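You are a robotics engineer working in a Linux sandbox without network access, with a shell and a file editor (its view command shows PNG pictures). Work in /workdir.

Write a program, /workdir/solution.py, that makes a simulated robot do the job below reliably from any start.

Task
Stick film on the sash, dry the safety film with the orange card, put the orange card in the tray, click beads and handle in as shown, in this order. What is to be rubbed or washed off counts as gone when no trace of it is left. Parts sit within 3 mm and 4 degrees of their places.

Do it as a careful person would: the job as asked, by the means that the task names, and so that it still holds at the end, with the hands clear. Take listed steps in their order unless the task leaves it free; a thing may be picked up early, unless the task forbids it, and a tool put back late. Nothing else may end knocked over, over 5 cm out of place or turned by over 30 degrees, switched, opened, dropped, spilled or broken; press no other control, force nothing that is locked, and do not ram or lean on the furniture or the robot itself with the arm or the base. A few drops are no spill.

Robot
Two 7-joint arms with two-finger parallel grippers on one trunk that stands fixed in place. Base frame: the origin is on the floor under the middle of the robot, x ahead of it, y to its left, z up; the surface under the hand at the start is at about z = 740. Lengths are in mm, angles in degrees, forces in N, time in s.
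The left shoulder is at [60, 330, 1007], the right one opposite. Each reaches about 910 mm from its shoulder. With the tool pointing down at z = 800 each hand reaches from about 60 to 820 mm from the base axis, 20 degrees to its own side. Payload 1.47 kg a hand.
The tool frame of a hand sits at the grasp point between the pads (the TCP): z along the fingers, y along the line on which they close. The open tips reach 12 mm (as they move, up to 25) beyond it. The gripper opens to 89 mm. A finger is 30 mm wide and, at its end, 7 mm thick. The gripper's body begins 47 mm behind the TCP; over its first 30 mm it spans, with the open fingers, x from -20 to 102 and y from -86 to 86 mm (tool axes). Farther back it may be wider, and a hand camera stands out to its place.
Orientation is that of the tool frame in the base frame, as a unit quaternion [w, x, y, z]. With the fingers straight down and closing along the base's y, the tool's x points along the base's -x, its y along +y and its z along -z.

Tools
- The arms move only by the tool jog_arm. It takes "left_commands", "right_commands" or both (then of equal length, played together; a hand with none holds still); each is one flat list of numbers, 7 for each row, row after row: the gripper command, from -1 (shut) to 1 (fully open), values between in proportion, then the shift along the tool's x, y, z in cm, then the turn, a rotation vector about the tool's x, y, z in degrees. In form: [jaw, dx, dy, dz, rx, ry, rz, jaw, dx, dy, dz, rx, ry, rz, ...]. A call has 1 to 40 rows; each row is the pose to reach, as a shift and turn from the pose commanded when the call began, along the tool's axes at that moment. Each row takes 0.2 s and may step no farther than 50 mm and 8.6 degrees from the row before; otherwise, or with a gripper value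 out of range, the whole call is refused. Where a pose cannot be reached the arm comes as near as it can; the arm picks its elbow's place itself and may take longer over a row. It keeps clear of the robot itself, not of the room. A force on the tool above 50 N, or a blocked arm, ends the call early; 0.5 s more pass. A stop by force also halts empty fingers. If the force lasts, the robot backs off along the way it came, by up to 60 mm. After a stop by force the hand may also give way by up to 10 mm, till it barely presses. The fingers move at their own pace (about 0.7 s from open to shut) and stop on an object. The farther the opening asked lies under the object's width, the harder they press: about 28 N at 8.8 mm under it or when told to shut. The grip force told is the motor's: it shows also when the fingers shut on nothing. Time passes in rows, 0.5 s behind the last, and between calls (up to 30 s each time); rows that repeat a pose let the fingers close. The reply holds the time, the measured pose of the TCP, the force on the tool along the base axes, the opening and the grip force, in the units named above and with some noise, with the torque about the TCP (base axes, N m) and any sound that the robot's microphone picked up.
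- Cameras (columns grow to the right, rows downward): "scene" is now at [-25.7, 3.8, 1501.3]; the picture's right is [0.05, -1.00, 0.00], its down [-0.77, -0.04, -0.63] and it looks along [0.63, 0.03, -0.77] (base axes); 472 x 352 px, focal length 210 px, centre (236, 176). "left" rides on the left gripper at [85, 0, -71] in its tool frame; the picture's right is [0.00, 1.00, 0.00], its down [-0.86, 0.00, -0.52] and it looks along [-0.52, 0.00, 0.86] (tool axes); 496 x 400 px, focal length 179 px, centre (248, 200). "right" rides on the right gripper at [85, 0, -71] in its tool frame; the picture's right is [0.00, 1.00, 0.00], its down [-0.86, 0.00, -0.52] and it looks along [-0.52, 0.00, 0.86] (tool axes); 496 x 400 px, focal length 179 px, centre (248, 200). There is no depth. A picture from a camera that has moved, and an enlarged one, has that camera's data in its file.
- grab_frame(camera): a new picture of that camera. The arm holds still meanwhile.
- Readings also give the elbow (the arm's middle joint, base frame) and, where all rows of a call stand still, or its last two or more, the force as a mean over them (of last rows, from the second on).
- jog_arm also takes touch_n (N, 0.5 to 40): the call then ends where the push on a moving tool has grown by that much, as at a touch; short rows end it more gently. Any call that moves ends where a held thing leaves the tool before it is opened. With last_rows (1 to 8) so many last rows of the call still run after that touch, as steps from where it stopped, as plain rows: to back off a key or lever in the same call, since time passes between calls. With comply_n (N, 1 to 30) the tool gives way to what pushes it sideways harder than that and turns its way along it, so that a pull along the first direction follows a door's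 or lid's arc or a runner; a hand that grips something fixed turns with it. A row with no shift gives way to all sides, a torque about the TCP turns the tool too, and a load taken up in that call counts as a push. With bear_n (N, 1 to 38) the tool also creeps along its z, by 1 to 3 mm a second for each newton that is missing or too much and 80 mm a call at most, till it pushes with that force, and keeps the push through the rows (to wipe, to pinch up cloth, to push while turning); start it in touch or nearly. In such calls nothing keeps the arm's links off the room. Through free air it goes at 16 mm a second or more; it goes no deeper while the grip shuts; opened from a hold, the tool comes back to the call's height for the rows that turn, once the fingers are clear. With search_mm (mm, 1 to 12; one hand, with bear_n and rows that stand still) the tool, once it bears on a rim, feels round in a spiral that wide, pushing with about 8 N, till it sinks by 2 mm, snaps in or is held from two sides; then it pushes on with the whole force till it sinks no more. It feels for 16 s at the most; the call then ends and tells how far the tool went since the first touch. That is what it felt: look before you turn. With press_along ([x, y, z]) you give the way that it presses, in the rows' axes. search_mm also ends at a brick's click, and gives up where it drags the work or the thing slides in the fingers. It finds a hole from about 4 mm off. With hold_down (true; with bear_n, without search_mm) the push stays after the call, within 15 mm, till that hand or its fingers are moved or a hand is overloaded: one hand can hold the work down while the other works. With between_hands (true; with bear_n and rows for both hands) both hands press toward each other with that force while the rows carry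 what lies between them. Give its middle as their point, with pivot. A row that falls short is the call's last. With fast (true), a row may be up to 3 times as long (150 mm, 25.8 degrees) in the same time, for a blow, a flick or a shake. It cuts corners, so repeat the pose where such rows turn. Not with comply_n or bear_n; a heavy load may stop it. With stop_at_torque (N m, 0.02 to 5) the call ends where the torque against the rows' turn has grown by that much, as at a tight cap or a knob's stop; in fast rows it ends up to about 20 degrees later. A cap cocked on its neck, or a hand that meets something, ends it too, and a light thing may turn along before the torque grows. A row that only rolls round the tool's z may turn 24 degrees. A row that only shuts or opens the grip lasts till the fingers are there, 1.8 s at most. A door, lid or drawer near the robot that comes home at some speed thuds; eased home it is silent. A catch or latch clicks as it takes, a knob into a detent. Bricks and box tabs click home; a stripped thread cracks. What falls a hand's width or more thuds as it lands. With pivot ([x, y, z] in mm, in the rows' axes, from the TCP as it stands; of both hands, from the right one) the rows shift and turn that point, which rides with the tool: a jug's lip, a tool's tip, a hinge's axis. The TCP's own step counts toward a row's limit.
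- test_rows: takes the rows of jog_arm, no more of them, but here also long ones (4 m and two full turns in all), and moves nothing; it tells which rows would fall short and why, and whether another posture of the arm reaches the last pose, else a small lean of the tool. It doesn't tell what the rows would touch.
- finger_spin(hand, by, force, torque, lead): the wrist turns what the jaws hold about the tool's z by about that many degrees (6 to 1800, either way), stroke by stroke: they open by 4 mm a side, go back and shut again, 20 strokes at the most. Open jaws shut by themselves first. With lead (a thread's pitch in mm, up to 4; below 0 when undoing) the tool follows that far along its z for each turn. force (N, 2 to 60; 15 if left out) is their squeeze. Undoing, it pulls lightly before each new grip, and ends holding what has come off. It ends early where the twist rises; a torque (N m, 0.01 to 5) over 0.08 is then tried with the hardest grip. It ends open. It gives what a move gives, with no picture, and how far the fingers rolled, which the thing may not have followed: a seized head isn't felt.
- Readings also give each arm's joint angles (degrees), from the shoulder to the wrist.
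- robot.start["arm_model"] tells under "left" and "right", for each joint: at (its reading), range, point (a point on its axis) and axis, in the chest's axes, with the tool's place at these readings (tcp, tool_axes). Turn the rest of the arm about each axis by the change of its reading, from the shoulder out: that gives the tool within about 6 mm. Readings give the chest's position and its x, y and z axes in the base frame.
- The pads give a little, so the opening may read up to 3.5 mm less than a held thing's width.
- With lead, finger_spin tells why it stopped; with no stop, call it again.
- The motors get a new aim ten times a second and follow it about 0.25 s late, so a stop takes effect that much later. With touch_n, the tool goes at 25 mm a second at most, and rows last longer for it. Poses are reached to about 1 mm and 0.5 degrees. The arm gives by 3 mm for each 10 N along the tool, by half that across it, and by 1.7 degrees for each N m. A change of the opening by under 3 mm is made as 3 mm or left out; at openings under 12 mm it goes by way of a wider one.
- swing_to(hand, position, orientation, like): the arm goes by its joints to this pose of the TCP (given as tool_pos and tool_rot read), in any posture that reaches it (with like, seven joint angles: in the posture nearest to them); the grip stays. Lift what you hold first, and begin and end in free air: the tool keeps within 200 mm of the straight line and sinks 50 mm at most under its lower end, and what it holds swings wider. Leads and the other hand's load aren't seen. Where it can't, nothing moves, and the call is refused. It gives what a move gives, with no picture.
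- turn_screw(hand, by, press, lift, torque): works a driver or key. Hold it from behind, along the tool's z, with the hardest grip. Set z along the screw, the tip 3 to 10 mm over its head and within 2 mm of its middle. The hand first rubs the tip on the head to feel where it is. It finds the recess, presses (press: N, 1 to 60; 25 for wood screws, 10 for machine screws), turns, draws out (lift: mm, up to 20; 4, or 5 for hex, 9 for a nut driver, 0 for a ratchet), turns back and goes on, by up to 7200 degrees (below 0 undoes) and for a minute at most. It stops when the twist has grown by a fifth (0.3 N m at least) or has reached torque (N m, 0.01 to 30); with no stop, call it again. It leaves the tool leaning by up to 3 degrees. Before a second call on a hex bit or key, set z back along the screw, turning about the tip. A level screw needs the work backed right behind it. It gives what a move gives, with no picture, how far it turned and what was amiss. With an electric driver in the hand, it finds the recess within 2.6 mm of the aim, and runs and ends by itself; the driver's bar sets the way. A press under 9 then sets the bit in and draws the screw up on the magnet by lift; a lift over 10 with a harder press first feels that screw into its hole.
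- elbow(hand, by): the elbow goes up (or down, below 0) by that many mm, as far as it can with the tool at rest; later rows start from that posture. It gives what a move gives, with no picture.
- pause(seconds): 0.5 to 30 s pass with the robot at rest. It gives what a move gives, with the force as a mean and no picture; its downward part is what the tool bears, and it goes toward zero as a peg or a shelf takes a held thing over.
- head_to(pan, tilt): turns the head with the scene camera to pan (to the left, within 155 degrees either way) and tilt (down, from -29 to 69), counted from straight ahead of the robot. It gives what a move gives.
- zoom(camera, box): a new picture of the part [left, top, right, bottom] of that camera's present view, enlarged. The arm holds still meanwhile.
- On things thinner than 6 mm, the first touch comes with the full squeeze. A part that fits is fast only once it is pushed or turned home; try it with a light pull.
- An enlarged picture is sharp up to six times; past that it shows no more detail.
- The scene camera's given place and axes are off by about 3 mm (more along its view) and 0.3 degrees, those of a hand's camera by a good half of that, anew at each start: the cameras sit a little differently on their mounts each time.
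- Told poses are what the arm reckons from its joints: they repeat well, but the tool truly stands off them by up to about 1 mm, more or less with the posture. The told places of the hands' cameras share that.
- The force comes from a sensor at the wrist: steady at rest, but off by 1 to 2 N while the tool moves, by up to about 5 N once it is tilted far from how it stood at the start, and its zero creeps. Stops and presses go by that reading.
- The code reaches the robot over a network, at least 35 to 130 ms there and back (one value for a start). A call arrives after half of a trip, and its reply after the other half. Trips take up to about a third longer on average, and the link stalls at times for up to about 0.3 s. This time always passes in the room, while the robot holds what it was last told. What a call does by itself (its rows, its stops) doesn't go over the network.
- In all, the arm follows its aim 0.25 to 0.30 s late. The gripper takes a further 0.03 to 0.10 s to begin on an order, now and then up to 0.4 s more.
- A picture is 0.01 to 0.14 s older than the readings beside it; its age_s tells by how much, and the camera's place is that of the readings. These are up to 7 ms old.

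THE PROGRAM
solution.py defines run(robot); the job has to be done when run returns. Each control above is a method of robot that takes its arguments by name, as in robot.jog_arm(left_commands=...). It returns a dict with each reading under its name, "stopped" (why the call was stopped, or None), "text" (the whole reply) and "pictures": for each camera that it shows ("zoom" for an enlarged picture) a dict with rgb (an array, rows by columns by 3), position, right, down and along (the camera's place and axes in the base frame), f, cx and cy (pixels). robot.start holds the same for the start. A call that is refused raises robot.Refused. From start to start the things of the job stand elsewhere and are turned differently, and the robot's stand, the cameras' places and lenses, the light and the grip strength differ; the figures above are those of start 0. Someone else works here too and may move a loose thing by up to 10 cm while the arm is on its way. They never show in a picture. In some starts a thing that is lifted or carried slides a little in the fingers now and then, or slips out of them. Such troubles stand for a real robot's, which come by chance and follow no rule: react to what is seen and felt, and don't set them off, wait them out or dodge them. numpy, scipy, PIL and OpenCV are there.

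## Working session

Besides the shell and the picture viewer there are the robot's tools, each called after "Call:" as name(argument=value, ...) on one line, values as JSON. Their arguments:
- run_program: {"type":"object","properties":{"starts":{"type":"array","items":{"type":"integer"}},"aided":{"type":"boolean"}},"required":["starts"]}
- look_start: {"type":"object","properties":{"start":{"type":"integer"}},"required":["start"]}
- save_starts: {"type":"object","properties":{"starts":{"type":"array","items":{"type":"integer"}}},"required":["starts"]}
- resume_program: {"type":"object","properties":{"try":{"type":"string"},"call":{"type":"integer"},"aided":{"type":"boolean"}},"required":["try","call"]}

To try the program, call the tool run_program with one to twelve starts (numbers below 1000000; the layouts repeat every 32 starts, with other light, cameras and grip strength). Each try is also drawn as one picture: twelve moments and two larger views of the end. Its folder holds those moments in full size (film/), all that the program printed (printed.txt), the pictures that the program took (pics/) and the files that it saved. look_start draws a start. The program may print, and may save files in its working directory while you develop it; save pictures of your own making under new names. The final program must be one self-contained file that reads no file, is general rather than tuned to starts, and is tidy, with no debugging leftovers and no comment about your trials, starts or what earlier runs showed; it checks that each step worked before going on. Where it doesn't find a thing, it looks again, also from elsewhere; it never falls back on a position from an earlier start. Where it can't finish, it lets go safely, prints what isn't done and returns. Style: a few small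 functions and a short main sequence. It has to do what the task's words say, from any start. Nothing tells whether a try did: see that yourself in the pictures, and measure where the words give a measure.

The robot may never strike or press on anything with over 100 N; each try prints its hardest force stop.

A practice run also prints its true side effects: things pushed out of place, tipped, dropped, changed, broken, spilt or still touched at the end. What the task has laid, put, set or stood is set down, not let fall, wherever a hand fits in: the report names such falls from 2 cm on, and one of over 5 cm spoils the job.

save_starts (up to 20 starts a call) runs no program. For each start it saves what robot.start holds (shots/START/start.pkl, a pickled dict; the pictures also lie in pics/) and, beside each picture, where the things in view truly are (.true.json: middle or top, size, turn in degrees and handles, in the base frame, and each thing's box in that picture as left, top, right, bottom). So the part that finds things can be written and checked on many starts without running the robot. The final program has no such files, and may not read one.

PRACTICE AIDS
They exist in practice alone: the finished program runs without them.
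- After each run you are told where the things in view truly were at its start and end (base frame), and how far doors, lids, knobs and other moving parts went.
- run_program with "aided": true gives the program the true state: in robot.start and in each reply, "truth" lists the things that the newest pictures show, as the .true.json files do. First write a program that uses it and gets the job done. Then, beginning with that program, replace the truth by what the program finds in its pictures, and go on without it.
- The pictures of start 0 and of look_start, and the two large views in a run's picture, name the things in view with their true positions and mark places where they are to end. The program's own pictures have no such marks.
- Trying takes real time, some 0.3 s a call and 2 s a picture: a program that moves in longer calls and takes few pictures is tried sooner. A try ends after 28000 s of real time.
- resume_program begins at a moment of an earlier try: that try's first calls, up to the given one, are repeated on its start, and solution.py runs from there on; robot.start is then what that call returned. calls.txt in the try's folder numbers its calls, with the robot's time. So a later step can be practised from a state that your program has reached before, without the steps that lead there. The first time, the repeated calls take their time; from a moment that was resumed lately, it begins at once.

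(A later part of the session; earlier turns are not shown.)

Call:
run_program(starts=[352,354,356,357,358,360,362,363,364,367,368,369])

```text
start 352: the program ran to its end; ended at 715 s after 458 calls; force stops 0; side effects: none; picture: runs/127_start352/film.png
truly, at the start (base frame, mm): safety film middle [644.0, 210.0, 790.0], turned -90.0 degrees; orange card middle [463.0, 135.0, 785.0], turned -90.0 degrees; tray top [512.0, 312.0, 744.0], turned -102.0 degrees; long bead middle [779.0, -457.0, 745.0], turned -91.0 degrees; short bead middle [423.0, -88.0, 745.0], turned -173.0 degrees; long bead middle [735.0, -357.0, 745.0], turned -88.0 degrees; short bead middle [438.0, -338.0, 745.0], turned 168.0 degrees; sash handle middle [617.0, -383.0, 749.0], turned 42.0 degrees; small sash middle [590.0, -100.0, 773.0], turned -90.0 degrees
truly, at the end (base frame, mm): safety film middle [590.0, -101.0, 767.0], turned -91.0 degrees; orange card middle [506.0, 289.0, 747.0], turned 168.0 degrees; tray top [512.0, 312.0, 744.0], turned -102.0 degrees; long bead middle [526.0, -100.0, 777.0], turned 90.0 degrees; short bead middle [591.0, -194.0, 777.0], turned 90.0 degrees; long bead middle [655.0, -100.0, 777.0], turned 90.0 degrees; short bead middle [591.0, -6.0, 777.0], turned 90.0 degrees; sash handle middle [503.0, -98.0, 794.0], turned -91.0 degrees; drip tray middle [512.0, 312.0, 751.0], turned -102.0 degrees
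Done.

start 354: the program ran to its end; ended at 664 s after 435 calls; force stops 0; side effects: none; picture: runs/127_start354/film.png
truly, at the start (base frame, mm): safety film middle [644.0, 310.0, 790.0], turned -90.0 degrees; orange card middle [463.0, 235.0, 785.0], turned -90.0 degrees; tray top [513.0, 432.0, 744.0], turned -101.0 degrees; long bead middle [665.0, -368.0, 745.0], turned -114.0 degrees; short bead middle [452.0, -220.0, 745.0], turned 71.0 degrees; long bead middle [767.0, -136.0, 745.0], turned -106.0 degrees; short bead middle [428.0, -57.0, 745.0], turned -170.0 degrees; sash handle middle [483.0, -343.0, 749.0], turned -128.0 degrees; small sash middle [590.0, 0.0, 773.0], turned -90.0 degrees; drip tray middle [513.0, 432.0, 751.0], turned -101.0 degrees
truly, at the end (base frame, mm): safety film middle [589.0, -1.0, 767.0], turned -91.0 degrees; orange card middle [506.0, 409.0, 747.0], turned 169.0 degrees; tray top [513.0, 432.0, 744.0], turned -101.0 degrees; long bead middle [654.0, 0.0, 777.0], turned 90.0 degrees; short bead middle [590.0, 94.0, 777.0], turned 90.0 degrees; long bead middle [526.0, 0.0, 777.0], turned 90.0 degrees; short bead middle [590.0, -94.0, 777.0], turned 90.0 degrees; sash handle middle [501.0, 2.0, 794.0], turned -90.0 degrees; drip tray middle [513.0, 432.0, 751.0], turned -101.0 degrees
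Done.

start 356: the program ran to its end; ended at 778 s after 538 calls; force stops 0; side effects: none; picture: runs/127_start356/film.png
truly, at the start (base frame, mm): safety film middle [644.0, 260.0, 790.0], turned -90.0 degrees; orange card middle [463.0, 185.0, 785.0], turned -90.0 degrees; tray top [508.0, 372.0, 744.0], turned -115.0 degrees; long bead middle [442.0, -283.0, 745.0], turned 100.0 degrees; short bead middle [421.0, -57.0, 745.0], turned 6.0 degrees; long bead middle [756.0, -291.0, 745.0], turned 71.0 degrees; short bead middle [577.0, -354.0, 745.0], turned 85.0 degrees; sash handle middle [598.0, -428.0, 749.0], turned -153.0 degrees; drip tray middle [508.0, 372.0, 751.0], turned -115.0 degrees
truly, at the end (base frame, mm): safety film middle [590.0, -50.0, 767.0], turned -90.0 degrees; orange card middle [498.0, 349.0, 747.0], turned 156.0 degrees; tray top [508.0, 371.0, 744.0], turned -114.0 degrees; long bead middle [654.0, -50.0, 777.0], turned -90.0 degrees; short bead middle [590.0, -144.0, 777.0], turned -90.0 degrees; long bead middle [526.0, -50.0, 777.0], turned 90.0 degrees; short bead middle [590.0, 44.0, 777.0], turned 90.0 degrees; sash handle middle [502.0, -48.0, 794.0], turned -90.0 degrees; drip tray middle [508.0, 371.0, 751.0], turned -114.0 degrees
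At 418 s: stopped (right hand): the held thing left the tool; the commanded pose is now the measured one.
At 614 s: stopped in row 1 (right hand): the held thing left the tool; the commanded pose is now the measured one.
At 641 s: stopped (right hand): the held thing left the tool; the commanded pose is now the measured one.
At 733 s: stopped in row 1 (right hand): the held thing left the tool; the commanded pose is now the measured one.
Done.

start 357: the program ran to its end; ended at 784 s after 537 calls; force stops 0; side effects: none; picture: runs/127_start357/film.png
truly, at the start (base frame, mm): safety film middle [594.0, 260.0, 790.0], turned -90.0 degrees; orange card middle [413.0, 185.0, 785.0], turned -90.0 degrees; tray top [455.0, 372.0, 744.0], turned -56.0 degrees; long bead middle [481.0, -505.0, 745.0], turned -166.0 degrees; short bead middle [396.0, -396.0, 745.0], turned 137.0 degrees; long bead middle [758.0, -382.0, 745.0], turned -26.0 degrees; short bead middle [533.0, -356.0, 745.0], turned 79.0 degrees; sash handle middle [625.0, -327.0, 749.0], turned -94.0 degrees; small sash middle [540.0, -50.0, 773.0], turned -90.0 degrees; drip tray middle [455.0, 372.0, 751.0], turned -56.0 degrees
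truly, at the end (base frame, mm): safety film middle [541.0, -52.0, 767.0], turned -90.0 degrees; orange card middle [467.0, 352.0, 747.0], turned -146.0 degrees; tray top [455.0, 372.0, 744.0], turned -56.0 degrees; long bead middle [604.0, -50.0, 777.0], turned 90.0 degrees; short bead middle [540.0, -144.0, 777.0], turned 90.0 degrees; long bead middle [476.0, -50.0, 777.0], turned -90.0 degrees; short bead middle [540.0, 44.0, 777.0], turned 90.0 degrees; sash handle middle [451.0, -48.0, 794.0], turned -90.0 degrees; drip tray middle [455.0, 372.0, 751.0], turned -56.0 degrees
At 533 s: stopped (right hand): the held thing left the tool; the commanded pose is now the measured one.
At 638 s: stopped in row 4 (right hand): the held thing left the tool; the commanded pose is now the measured one.
At 737 s: the handle is not between the fingers.
Done.

start 358: the program ran to its end; ended at 689 s after 446 calls; force stops 0; side effects: none; picture: runs/127_start358/film.png
truly, at the start (base frame, mm): safety film middle [644.0, 310.0, 790.0], turned -90.0 degrees; orange card middle [463.0, 235.0, 785.0], turned -90.0 degrees; tray top [524.0, 433.0, 744.0], turned -84.0 degrees; long bead middle [557.0, -244.0, 745.0], turned 159.0 degrees; short bead middle [626.0, -430.0, 745.0], turned 71.0 degrees; long bead middle [698.0, -353.0, 745.0], turned -170.0 degrees; short bead middle [759.0, -135.0, 745.0], turned 174.0 degrees; sash handle middle [437.0, 2.0, 749.0], turned -76.0 degrees; small sash middle [590.0, 0.0, 773.0], turned -90.0 degrees; drip tray middle [524.0, 433.0, 751.0], turned -84.0 degrees
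truly, at the end (base frame, mm): safety film middle [591.0, -2.0, 767.0], turned -90.0 degrees; orange card middle [524.0, 410.0, 747.0], turned -175.0 degrees; tray top [524.0, 433.0, 744.0], turned -84.0 degrees; long bead middle [655.0, 0.0, 777.0], turned 90.0 degrees; short bead middle [590.0, 94.0, 777.0], turned 90.0 degrees; long bead middle [526.0, 0.0, 777.0], turned 90.0 degrees; short bead middle [591.0, -94.0, 777.0], turned 90.0 degrees; sash handle middle [503.0, 2.0, 794.0], turned -91.0 degrees; drip tray middle [524.0, 433.0, 751.0], turned -84.0 degrees
At 261 s: the bead is not between the fingers.
Done.

start 360: the program ran to its end; ended at 761 s after 503 calls; force stops 0; side effects: none; picture: runs/127_start360/film.png
truly, at the start (base frame, mm): safety film middle [694.0, 210.0, 790.0], turned -90.0 degrees; orange card middle [513.0, 135.0, 785.0], turned -90.0 degrees; tray top [546.0, 328.0, 744.0], turned -84.0 degrees; long bead middle [562.0, -286.0, 745.0], turned 0.0 degrees; short bead middle [687.0, -490.0, 745.0], turned 42.0 degrees; long bead middle [818.0, -237.0, 745.0], turned -82.0 degrees; short bead middle [509.0, -393.0, 745.0], turned -65.0 degrees; sash handle middle [864.0, -429.0, 749.0], turned 79.0 degrees; drip tray middle [546.0, 328.0, 751.0], turned -84.0 degrees; small sash middle [640.0, -100.0, 773.0], turned -90.0 degrees
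truly, at the end (base frame, mm): safety film middle [642.0, -101.0, 767.0], turned -90.0 degrees; orange card middle [548.0, 305.0, 747.0], turned -174.0 degrees; tray top [546.0, 328.0, 744.0], turned -84.0 degrees; long bead middle [705.0, -100.0, 777.0], turned -90.0 degrees; short bead middle [641.0, -194.0, 777.0], turned 90.0 degrees; long bead middle [576.0, -100.0, 777.0], turned -90.0 degrees; short bead middle [640.0, -6.0, 777.0], turned -90.0 degrees; sash handle middle [552.0, -98.0, 794.0], turned -89.0 degrees; drip tray middle [546.0, 328.0, 751.0], turned -84.0 degrees
Done.

start 362: the program ran to its end; ended at 642 s after 408 calls; force stops 0; side effects: none; picture: runs/127_start362/film.png
truly, at the start (base frame, mm): safety film middle [644.0, 160.0, 790.0], turned -90.0 degrees; orange card middle [463.0, 85.0, 785.0], turned -90.0 degrees; tray top [462.0, 248.0, 744.0], turned -81.0 degrees; long bead middle [508.0, -594.0, 745.0], turned -180.0 degrees; short bead middle [706.0, -483.0, 745.0], turned -129.0 degrees; long bead middle [490.0, -348.0, 745.0], turned 176.0 degrees; short bead middle [436.0, -445.0, 745.0], turned 58.0 degrees; sash handle middle [524.0, -453.0, 749.0], turned 84.0 degrees; drip tray middle [462.0, 248.0, 751.0], turned -81.0 degrees; small sash middle [590.0, -150.0, 773.0], turned -90.0 degrees
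truly, at the end (base frame, mm): safety film middle [592.0, -150.0, 767.0], turned -89.0 degrees; orange card middle [468.0, 225.0, 747.0], turned -171.0 degrees; tray top [462.0, 248.0, 744.0], turned -81.0 degrees; long bead middle [654.0, -150.0, 777.0], turned 90.0 degrees; short bead middle [590.0, -244.0, 777.0], turned -90.0 degrees; long bead middle [526.0, -150.0, 777.0], turned 90.0 degrees; short bead middle [590.0, -56.0, 777.0], turned 90.0 degrees; sash handle middle [502.0, -148.0, 794.0], turned -90.0 degrees; drip tray middle [462.0, 248.0, 751.0], turned -81.0 degrees
Done.

start 363: the program ran to its end; ended at 692 s after 468 calls; force stops 0; side effects: none; picture: runs/127_start363/film.png
truly, at the start (base frame, mm): safety film middle [594.0, 210.0, 790.0], turned -90.0 degrees; orange card middle [413.0, 135.0, 785.0], turned -90.0 degrees; tray top [453.0, 336.0, 744.0], turned -99.0 degrees; long bead middle [531.0, -474.0, 745.0], turned 113.0 degrees; short bead middle [481.0, -305.0, 745.0], turned 79.0 degrees; long bead middle [625.0, -447.0, 745.0], turned 91.0 degrees; short bead middle [709.0, -316.0, 745.0], turned 2.0 degrees; sash handle middle [410.0, -413.0, 749.0], turned 10.0 degrees; small sash middle [540.0, -100.0, 773.0], turned -90.0 degrees; drip tray middle [453.0, 336.0, 751.0], turned -99.0 degrees
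truly, at the end (base frame, mm): safety film middle [542.0, -99.0, 767.0], turned -90.0 degrees; orange card middle [448.0, 313.0, 747.0], turned 171.0 degrees; tray top [453.0, 336.0, 744.0], turned -99.0 degrees; long bead middle [476.0, -100.0, 777.0], turned 90.0 degrees; short bead middle [541.0, -194.0, 777.0], turned 90.0 degrees; long bead middle [605.0, -99.0, 777.0], turned -90.0 degrees; short bead middle [540.0, -5.0, 777.0], turned -90.0 degrees; sash handle middle [452.0, -97.0, 794.0], turned -90.0 degrees; drip tray middle [453.0, 336.0, 751.0], turned -99.0 degrees
At 541 s: stopped (right hand): the held thing left the tool; the commanded pose is now the measured one.
At 568 s: stopped (right hand): the held thing left the tool; the commanded pose is now the measured one.
Done.

start 364: the program ran to its end; ended at 707 s after 453 calls; force stops 0; side effects: none; picture: runs/127_start364/film.png
truly, at the start (base frame, mm): safety film middle [644.0, 260.0, 790.0], turned -90.0 degrees; orange card middle [463.0, 185.0, 785.0], turned -90.0 degrees; tray top [481.0, 383.0, 744.0], turned -68.0 degrees; long bead middle [562.0, -332.0, 745.0], turned -170.0 degrees; short bead middle [531.0, -257.0, 745.0], turned 103.0 degrees; long bead middle [793.0, -402.0, 745.0], turned -11.0 degrees; short bead middle [444.0, -158.0, 745.0], turned 180.0 degrees; sash handle middle [624.0, -424.0, 749.0], turned -171.0 degrees; small sash middle [590.0, -50.0, 773.0], turned -90.0 degrees
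truly, at the end (base frame, mm): safety film middle [590.0, -52.0, 767.0], turned -90.0 degrees; orange card middle [491.0, 362.0, 747.0], turned -158.0 degrees; tray top [481.0, 383.0, 744.0], turned -68.0 degrees; long bead middle [655.0, -50.0, 777.0], turned 90.0 degrees; short bead middle [590.0, -144.0, 777.0], turned 90.0 degrees; long bead middle [526.0, -50.0, 777.0], turned -90.0 degrees; short bead middle [590.0, 44.0, 777.0], turned 90.0 degrees; sash handle middle [502.0, -48.0, 794.0], turned -90.0 degrees; drip tray middle [481.0, 383.0, 751.0], turned -68.0 degrees
Done.

start 367: the program ran to its end; ended at 649 s after 424 calls; force stops 0; side effects: none; picture: runs/127_start367/film.png
truly, at the start (base frame, mm): safety film middle [694.0, 160.0, 790.0], turned -90.0 degrees; orange card middle [513.0, 85.0, 785.0], turned -90.0 degrees; tray top [552.0, 271.0, 744.0], turned -64.0 degrees; long bead middle [533.0, -589.0, 745.0], turned -143.0 degrees; short bead middle [481.0, -401.0, 745.0], turned 155.0 degrees; long bead middle [641.0, -377.0, 745.0], turned 154.0 degrees; short bead middle [768.0, -577.0, 745.0], turned -152.0 degrees; sash handle middle [654.0, -474.0, 749.0], turned -160.0 degrees; drip tray middle [552.0, 271.0, 751.0], turned -64.0 degrees
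truly, at the end (base frame, mm): safety film middle [641.0, -152.0, 767.0], turned -90.0 degrees; orange card middle [562.0, 249.0, 747.0], turned -154.0 degrees; tray top [552.0, 271.0, 744.0], turned -64.0 degrees; long bead middle [705.0, -150.0, 777.0], turned 90.0 degrees; short bead middle [640.0, -55.0, 777.0], turned 90.0 degrees; long bead middle [576.0, -150.0, 777.0], turned 90.0 degrees; short bead middle [640.0, -244.0, 777.0], turned -90.0 degrees; sash handle middle [551.0, -147.0, 794.0], turned -89.0 degrees; drip tray middle [552.0, 271.0, 751.0], turned -64.0 degrees
Done.

start 368: the program ran to its end; ended at 714 s after 466 calls; force stops 0; side effects: none; picture: runs/127_start368/film.png
truly, at the start (base frame, mm): safety film middle [694.0, 210.0, 790.0], turned -90.0 degrees; orange card middle [513.0, 135.0, 785.0], turned -90.0 degrees; tray top [515.0, 275.0, 744.0], turned -87.0 degrees; long bead middle [795.0, -298.0, 750.0], turned -99.0 degrees; short bead middle [487.0, -213.0, 745.0], turned -10.0 degrees; long bead middle [737.0, -390.0, 745.0], turned 95.0 degrees; short bead middle [586.0, -429.0, 745.0], turned -12.0 degrees; sash handle middle [463.0, -44.0, 749.0], turned -51.0 degrees; drip tray middle [515.0, 275.0, 751.0], turned -87.0 degrees; small sash middle [640.0, -100.0, 773.0], turned -90.0 degrees
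truly, at the end (base frame, mm): safety film middle [640.0, -102.0, 767.0], turned -90.0 degrees; orange card middle [516.0, 251.0, 747.0], turned -177.0 degrees; tray top [515.0, 275.0, 744.0], turned -87.0 degrees; long bead middle [576.0, -100.0, 777.0], turned 90.0 degrees; short bead middle [641.0, -195.0, 777.0], turned -90.0 degrees; long bead middle [705.0, -100.0, 777.0], turned -90.0 degrees; short bead middle [641.0, -6.0, 777.0], turned -90.0 degrees; sash handle middle [552.0, -98.0, 794.0], turned -91.0 degrees; drip tray middle [515.0, 275.0, 751.0], turned -87.0 degrees
Done.

start 369: the program ran to its end; ended at 659 s after 418 calls; force stops 0; side effects: none; picture: runs/127_start369/film.png
truly, at the start (base frame, mm): safety film middle [694.0, 210.0, 790.0], turned -90.0 degrees; orange card middle [513.0, 135.0, 785.0], turned -90.0 degrees; tray top [557.0, 285.0, 744.0], turned -102.0 degrees; long bead middle [726.0, -482.0, 745.0], turned -80.0 degrees; short bead middle [835.0, -431.0, 745.0], turned 3.0 degrees; long bead middle [586.0, -559.0, 745.0], turned -34.0 degrees; short bead middle [466.0, -148.0, 745.0], turned -147.0 degrees; sash handle middle [522.0, -396.0, 749.0], turned -74.0 degrees; small sash middle [640.0, -100.0, 773.0], turned -90.0 degrees; drip tray middle [557.0, 285.0, 751.0], turned -102.0 degrees
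truly, at the end (base frame, mm): safety film middle [642.0, -100.0, 767.0], turned -90.0 degrees; orange card middle [551.0, 262.0, 747.0], turned 168.0 degrees; tray top [557.0, 284.0, 744.0], turned -102.0 degrees; long bead middle [704.0, -100.0, 777.0], turned -90.0 degrees; short bead middle [641.0, -194.0, 777.0], turned 90.0 degrees; long bead middle [576.0, -100.0, 777.0], turned -90.0 degrees; short bead middle [640.0, -6.0, 777.0], turned -90.0 degrees; sash handle middle [552.0, -98.0, 794.0], turned -90.0 degrees; drip tray middle [557.0, 284.0, 751.0], turned -102.0 degrees
Done.
```

```bash
cd /workdir && cmp solution.py tmp/solution_127.py && echo same && wc solution.py && ls runs | tail -15 && ls runs/127_start356 && cat runs/127_start356/printed.txt
```

```text
same
 1029  6341 46506 solution.py
124_start93
125_start93
126_start93
127_start352
127_start354
127_start356
127_start357
127_start358
127_start360
127_start362
127_start363
127_start364
127_start367
127_start368
127_start369
calls.txt
film
film.png
pics
printed.txt
solution.py
At 418 s: stopped (right hand): the held thing left the tool; the commanded pose is now the measured one.
At 614 s: stopped in row 1 (right hand): the held thing left the tool; the commanded pose is now the measured one.
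At 641 s: stopped (right hand): the held thing left the tool; the commanded pose is now the measured one.
At 733 s: stopped in row 1 (right hand): the held thing left the tool; the commanded pose is now the measured one.
Done.
```

```bash
cd /workdir && sed -n 1,330p solution.py
```

```text
"""Glaze a small sash: stick the film on, dry it with the card, put the card in the tray,
then click in the four beads and the handle.

Lengths are in mm, angles in degrees. A pose on the bench is (x, y, yaw) in the base frame.
"""
import cv2
import numpy as np
from scipy.ndimage import gaussian_filter1d
from scipy.spatial.transform import Rotation

TABLE, GLASS, RIM, LINER_TOP, CARD_TOP, SPINDLE_TOP = 740, 766.5, 778.3, 790.3, 821, 795    # heights
LONG, SHORT, BEAD_WIDTH, BEAD_HEIGHT, HUB, CARD_WIDTH = 199, 116, 11, 20, 21, 7.5           # sizes of the parts
SPINDLE = (-88, -40)        # on the sash
FILM_VIEW = (10, -88)       # on the sash
DEEP = 14                   # how far the fingers reach down a bead while they carry it
TIP = 24                    # from the TCP to the shut fingertips
CARD_EDGE = 69              # from the TCP to the wiping edge of the held card
WRIST = 247                 # from the TCP back to the wrist
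REACH = 700                 # from shoulder to wrist, with some bend left in the elbow


class Failed(Exception):
    """A step did not work out."""


def check(condition, trouble):
    if not condition:
        raise Failed(trouble)


# ---------------------------------------------------------------- geometry

def vec(*values):
    return np.array(values, float)


def turn(axis, angle):
    return cv2.Rodrigues(np.radians(angle) * np.asarray(axis, float))[0]


def rx(angle):
    return turn((1, 0, 0), angle)


def ry(angle):
    return turn((0, 1, 0), angle)


def rz(angle):
    return turn((0, 0, 1), angle)


UP = vec(0, 0, 1)
CAMERA, CAMERA_AXES = vec(85, 0, -71), ry(-31) @ rz(90)


def down(yaw):
    """Tool pointing straight down, with its camera on the side that yaw points to."""
    return rz(yaw) @ rx(180)


def on(pose, x, y, z):
    """Base-frame point at (x, y) of a thing's own frame and at height z."""
    return vec(*pose[:2], 0) + rz(pose[2]) @ vec(x, y, z)


def project(camera, points):
    ray = np.asarray(points) - camera['position']
    scale = camera['f'] / (ray @ camera['along'])
    return np.stack([camera['cx'] + scale * (ray @ camera['right']),
                     camera['cy'] + scale * (ray @ camera['down'])], -1)


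# ---------------------------------------------------------------- arms

class Chain:
    """Kinematics of one arm, used to choose postures away from the joint limits."""

    def __init__(self, start, hand):
        model = start['arm_model'][hand]
        self.at, self.limits = np.array(model['at']), np.array(model['range'])
        self.points = np.array(model['point']) + start['chest position']
        self.axes = np.array(model['axis']) / np.linalg.norm(model['axis'], axis=1)[:, None]
        self.tcp = np.array(model['tcp']) + start['chest position']
        self.tool = Rotation.from_matrix(np.transpose(model['tool_axes'])).as_matrix()

    def forward(self, q):
        R, shift, points, axes = np.eye(3), np.zeros(3), [], []
        for point, axis, angle in zip(self.points, self.axes, q - self.at):
            points.append(R @ point + shift)
            axes.append(R @ axis)
            R = R @ turn(axis, angle)
            shift = points[-1] - R @ point
        return R @ self.tcp + shift, R @ self.tool, np.array(points), np.array(axes)

    def solve(self, p, R, q):
        rest = q * [1, 1, 1, 1, 0, 1, 0]
        for k in range(60):
            p_now, R_now, points, axes = self.forward(q)
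            miss = np.r_[(p - p_now) / 300, cv2.Rodrigues(R @ R_now.T)[0].ravel()]
            J = np.vstack([np.cross(axes, p_now - points).T / 300, axes.T])
            inverse = J.T @ np.linalg.inv(J @ J.T + 1e-3 * np.eye(6))
            step = np.degrees(inverse @ miss) + (k < 40) * .3 * (np.eye(7) - inverse @ J) @ (rest - q)
            q = np.clip(q + step / max(1, np.abs(step).max() / 23), self.limits[:, 0] + 3, self.limits[:, 1] - 3)
        return q, 300 * np.linalg.norm(miss)

    def posture(self, p, R, near):
        """Cost and joint angles of the most comfortable posture for a tool pose."""
        options = []
        for seed in [vec(20, 0, 0, 105, q5, 75, q7) for q5 in (0, 80, -80) for q7 in (-120, 0, 120)]:
            q, miss = self.solve(p, R, seed)
            margin = np.abs(q[:, None] - self.limits).min()
            options.append((100 * miss + .3 * np.abs(q[[1, 2, 4]]).sum() + 5 * max(0, 30 - margin)
                            + .1 * np.abs(q - near).sum(), q))
        return min(options, key=lambda option: option[0])


class Arm:
    """One arm, moved in base-frame poses. Both arms share `readings`, the newest reply."""

    def __init__(self, robot, hand, readings):
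        self.robot, self.hand, self.readings = robot, hand, readings
        self.chain = Chain(robot.start, hand)
        self.shoulder, self.side = self.chain.points[0], 1 if hand == 'left' else -1
        self.opening, self.clicked, self.picked_at = 89, False, None
        self.sash, self.bare_sash, self.camera_shift = None, None, np.zeros(3)

    def reading(self, name):
        return np.array(self.readings[f'{self.hand}_{name}'], float)

    p = property(lambda self: self.reading('tool_pos'))
    R = property(lambda self: Rotation.from_quat(np.roll(self.reading('tool_rot'), -1)).as_matrix())
    gap = property(lambda self: float(self.reading('finger_gap')))
    loaded = property(lambda self: self.opening == 0 and self.gap > 2)

    def call(self, tool, **arguments):
        try:
            reply = getattr(self.robot, tool)(**arguments)
        except self.robot.Refused as refusal:
            raise Failed(f'{tool} was refused: {refusal}') from None
        self.readings.update(reply)
        heard = str(reply.get('heard'))
        self.clicked = (self.clicked or 'snap' in heard or 'click' in heard) and 'pop' not in heard
        return reply

    def jog(self, p, R, rows, opening=None, **options):
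        shift = self.R.T @ (p - self.p) / 10
        spin = Rotation.from_matrix(self.R.T @ R).as_rotvec(degrees=True)
        rows = min(40, int(max(rows, np.linalg.norm(spin) // 7.5 + 1)))
        before, self.opening = self.opening, self.opening if opening is None else min(opening, 89)
        commands = [[2 * (before + (self.opening - before) * t) / 89 - 1, *shift * t, *spin * t]
                    for t in np.arange(1, rows + 1) / rows]
        return self.call('jog_arm', **{f'{self.hand}_commands': np.ravel(commands).tolist()}, **options)

    def go(self, p, R=None, step=35):
        """Move in a straight line through free air."""
        R, empty = self.R if R is None else R, self.gap < .15
        for _ in range(3):
            stopped = self.jog(p, R, np.linalg.norm(p - self.p) // step + 1)['stopped']
            check(not stopped or (empty and 'left the tool' in stopped), stopped)
            if np.linalg.norm(p - self.p) < 3:
                return
        check(np.linalg.norm(p - self.p) < 15, f'the {self.hand} arm falls short')

    def feel(self, p, R=None, force=3):
        """Move slowly toward p. Tells whether something was touched on the way."""
        rows = np.linalg.norm(p - self.p) // 4 + 1
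        return bool(self.jog(p, self.R if R is None else R, rows, touch_n=force)['stopped'])

    def press(self, force, slide=(0, 0, 0), rows=8, **options):
        """Bear straight down, sliding if asked."""
        self.jog(self.p + slide, self.R, rows, bear_n=force, press_along=(self.R.T @ -UP).tolist(), **options)

    def touch(self, spot, R):
        """Come down on a spot with the shut fingertips. Gives the TCP's height that is due there."""
        p = spot + (15 * abs(R[2, 0]) + 7 * abs(R[2, 1])) * UP - TIP * R[:, 2]
        self.go(self.p + max(10, p[2] + 35 - self.p[2]) * UP)
        self.grip(0)
        self.go(p + 35 * UP, R)
        check(self.feel(p - 12 * UP, R), 'the fingers met nothing')
        return p[2]

    def grip(self, opening):
        self.jog(self.p, self.R, 1, opening)

    def holds(self, width, tolerance=2.5):
        return self.opening == 0 and abs(self.gap - width) < tolerance

    def take(self, name, width):
        """Shut the fingers on a thing, and open them again if what they meet is not that wide."""
        opening = self.opening
        self.grip(0)
        if not self.holds(width):
            self.grip(opening)
            raise Failed(f'the {name} is not between the fingers')

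    def is_fast(self):
        """Try the held thing with a light pull."""
        self.jog(self.p + 6 * UP, self.R, 6)
        return self.reading('contact_force')[2] < -5

    def posture(self, p, R):
        return self.chain.posture(p, R, self.reading('joint angles'))

    def swing(self, p, R, like=None):
        """Go by the joints to a pose high above the bench."""
        self.rise()
        like = self.posture(p, R)[1] if like is None else like
        stopped = self.call('swing_to', hand=self.hand, position=p.tolist(), like=like.tolist(),
                            orientation=np.roll(Rotation.from_matrix(R).as_quat(), 1).tolist())['stopped']
        check(not stopped, stopped)

    def inward(self, p):
        """Level direction and distance from p to the shoulder."""
        way = (self.shoulder - p) * (1, 1, 0)
        return way / np.linalg.norm(way), np.linalg.norm(way)

    def lean(self, tip, R):
        """R, leaned toward the shoulder as far as it takes to reach a point with the fingertips."""
        way, distance = self.inward(tip)
        angle = np.degrees(np.arcsin(np.clip((distance - REACH + 5) / (WRIST + TIP), 0, .7)))
        return turn(np.cross(UP, way), angle) @ R

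    def rise(self, height=910):
        """Draw the hand up out of the work, and a little toward the shoulder if it is far out."""
        if self.p[2] < height - 5:
            self.go(self.p + 30 * UP)
            way, distance = self.inward(self.p)
            self.go(self.p + max(0, height - self.p[2]) * UP + np.clip(distance - 640, 0, 80) * way)

    def park(self):
        self.swing(vec(300, self.side * 450, 1050), down(0))

    def picture(self, point, half):
        """Enlarged hand-camera picture of the level rectangle with the given half sides round a point."""
        right, below, along = (self.R @ CAMERA_AXES).T
        camera = dict(self.robot.start['pictures'][self.hand], position=self.p + self.R @ CAMERA,
                      right=right, down=below, along=along)
        corners = project(camera, [point + vec(a * half[0], b * half[1], 0) for a in (-1, 1) for b in (-1, 1)])
        size = camera['rgb'].shape[1::-1]
        box = np.r_[np.clip(corners.min(0), 0, np.subtract(size, 80)), np.clip(corners.max(0), 80, size)]
        picture = self.call('zoom', camera=self.hand, box=box.astype(int).tolist())['pictures']['zoom']
        return dict(picture, position=picture['position'] + self.R @ self.camera_shift)

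    def look_from(self, point, height, yaw=0):
        """Bring the hand camera straight above a point, or leaned about that point as far as it takes to reach."""
        for angle in range(40):
            lean = turn(np.cross(UP, self.inward(point)[0]), angle)
            R = lean @ rz(yaw) @ ry(-12) @ down(0)
            p = point + height * lean @ UP - R @ CAMERA
            if np.linalg.norm(p - WRIST * R[:, 2] - self.shoulder) < REACH:
                break
        self.swing(p, R)
        self.go(p, R)

    def look_down(self, point, height, half, yaw=0):
        self.look_from(point, height, yaw)
        return self.picture(point, half)


# ---------------------------------------------------------------- finding things by their outlines

WHITE, DARK, GREY = (0, .3, .7), (0, -.3, -.7), (-1, 0, 1.6)
BLUE, ORANGE, YELLOW, WOOD = (-1, 0, 1), (3, -2, 0), (0, 1.5, -1), (1, 0, -1)


class Shape:
    """An outline at height z: sides of (x, y, outward normal) samples. In `colour`, a mix of the
    log colour channels, it is brighter inside than outside, or a bright line if `line` is set."""

    def __init__(self, sides, z, colour=WHITE, line=False, usual=True):
        self.sides, self.z, self.colour, self.line, self.usual = sides, z, colour, line, usual


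class Lie(Shape):
    """A way in which a part lies: its outline and height, its width between the fingers, the rolls
    about its length of which one brings its underside down, and the hand's yaws that may grip it."""

    def __init__(self, sides, height, width, rolls, flips=(0, 180), **options):
        super().__init__(sides, TABLE + height, **options)
        self.width, self.rolls, self.flips = width, rolls, flips
        self.level = TABLE + max(2, height - 12)


def edge(a, b):
    a, b = vec(*a), vec(*b)
    length = np.linalg.norm(b - a)
    t = np.linspace(.12, .88, max(4, int(length / 4)))[:, None]
    return np.c_[a + t * (b - a), np.tile(vec(b[1] - a[1], a[0] - b[0]) / length, (len(t), 1))]


def arc(radius, first, last):
    t = np.radians(np.linspace(first, last, 8))
    return np.c_[radius * np.cos(t), radius * np.sin(t), np.cos(t), np.sin(t)]


def rectangle(dx, dy):
    corners = vec((1, -1), (1, 1), (-1, 1), (-1, -1)) * (dx / 2, dy / 2)
    return [edge(corners[k - 1], corners[k]) for k in range(4)]


FRAME = Shape(rectangle(210, 270), RIM)
LINER = Shape(rectangle(116, 208), LINER_TOP, YELLOW)
FILM = Shape(rectangle(136, 196.5), LINER_TOP, line=True)
FRAME_CORNER = Shape([edge((-45, -135), (105, -135)), edge((105, -135), (105, 100))], RIM)
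LAID_FILM = Shape([edge((-30, -98.3), (68, -98.3)), edge((68.2, -110), (68.2, 110))], GLASS + .5, GREY)
HOLDER = Shape(rectangle(59, 135), TABLE + 9, WOOD)
CARD = Shape(rectangle(9, 100), CARD_TOP - 2, ORANGE)
LAID_CARD = Shape(rectangle(100, 72), TABLE + 8, ORANGE)
TRAY = Shape(rectangle(140, 124), TABLE + 21, BLUE)
BEADS = {length: [Lie(rectangle(length, 17.5), 10, BEAD_HEIGHT, (90, -90)),
                  Lie(rectangle(length, BEAD_WIDTH), 19, BEAD_WIDTH, (0,)),
                  Lie(rectangle(length, BEAD_WIDTH), 19, BEAD_WIDTH, (180,), colour=DARK, usual=False)]
         for length in (LONG, SHORT)}
HANDLE_TOP = [arc(10.5, -140, -20), arc(10.5, 20, 140), edge((-12, 4.4), (-80, 6.9)), edge((-80, -6.9), (-12, -4.4))]
HANDLE_SIDE = [edge((-10, -8.5), (10, -8.5)), edge((10, -8.5), (10, 8.5)), edge((10, 8.3), (-90, 8)),
               edge((-90, -3.7), (-12, -3.7))]
SOCKET = [side * (1, 1, -1, -1) for side in rectangle(7, 7)]
HANDLE = [Lie(HANDLE_TOP, 14.4, HUB, (0,)),
          Lie(HANDLE_TOP + SOCKET, 15, HUB - 1.5, (180,), (0,), usual=False),
          Lie(HANDLE_SIDE, 14, 17, (-90,), (0,), usual=False),
          Lie([side * (1, -1, 1, -1) for side in HANDLE_SIDE], 14, 17, (90,), (0,), usual=False)]


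def sample(picture, colour, points):
    """Log brightness in a colour at base-frame points; NaN where they are out of the picture."""
    image = np.log(picture['rgb'].astype(np.float32) + 12) @ np.float32(colour)
    pixels = (project(picture, points) - .5).astype(np.float32)
    return cv2.remap(image, pixels[..., 0], pixels[..., 1], cv2.INTER_LINEAR, borderValue=np.nan)
```

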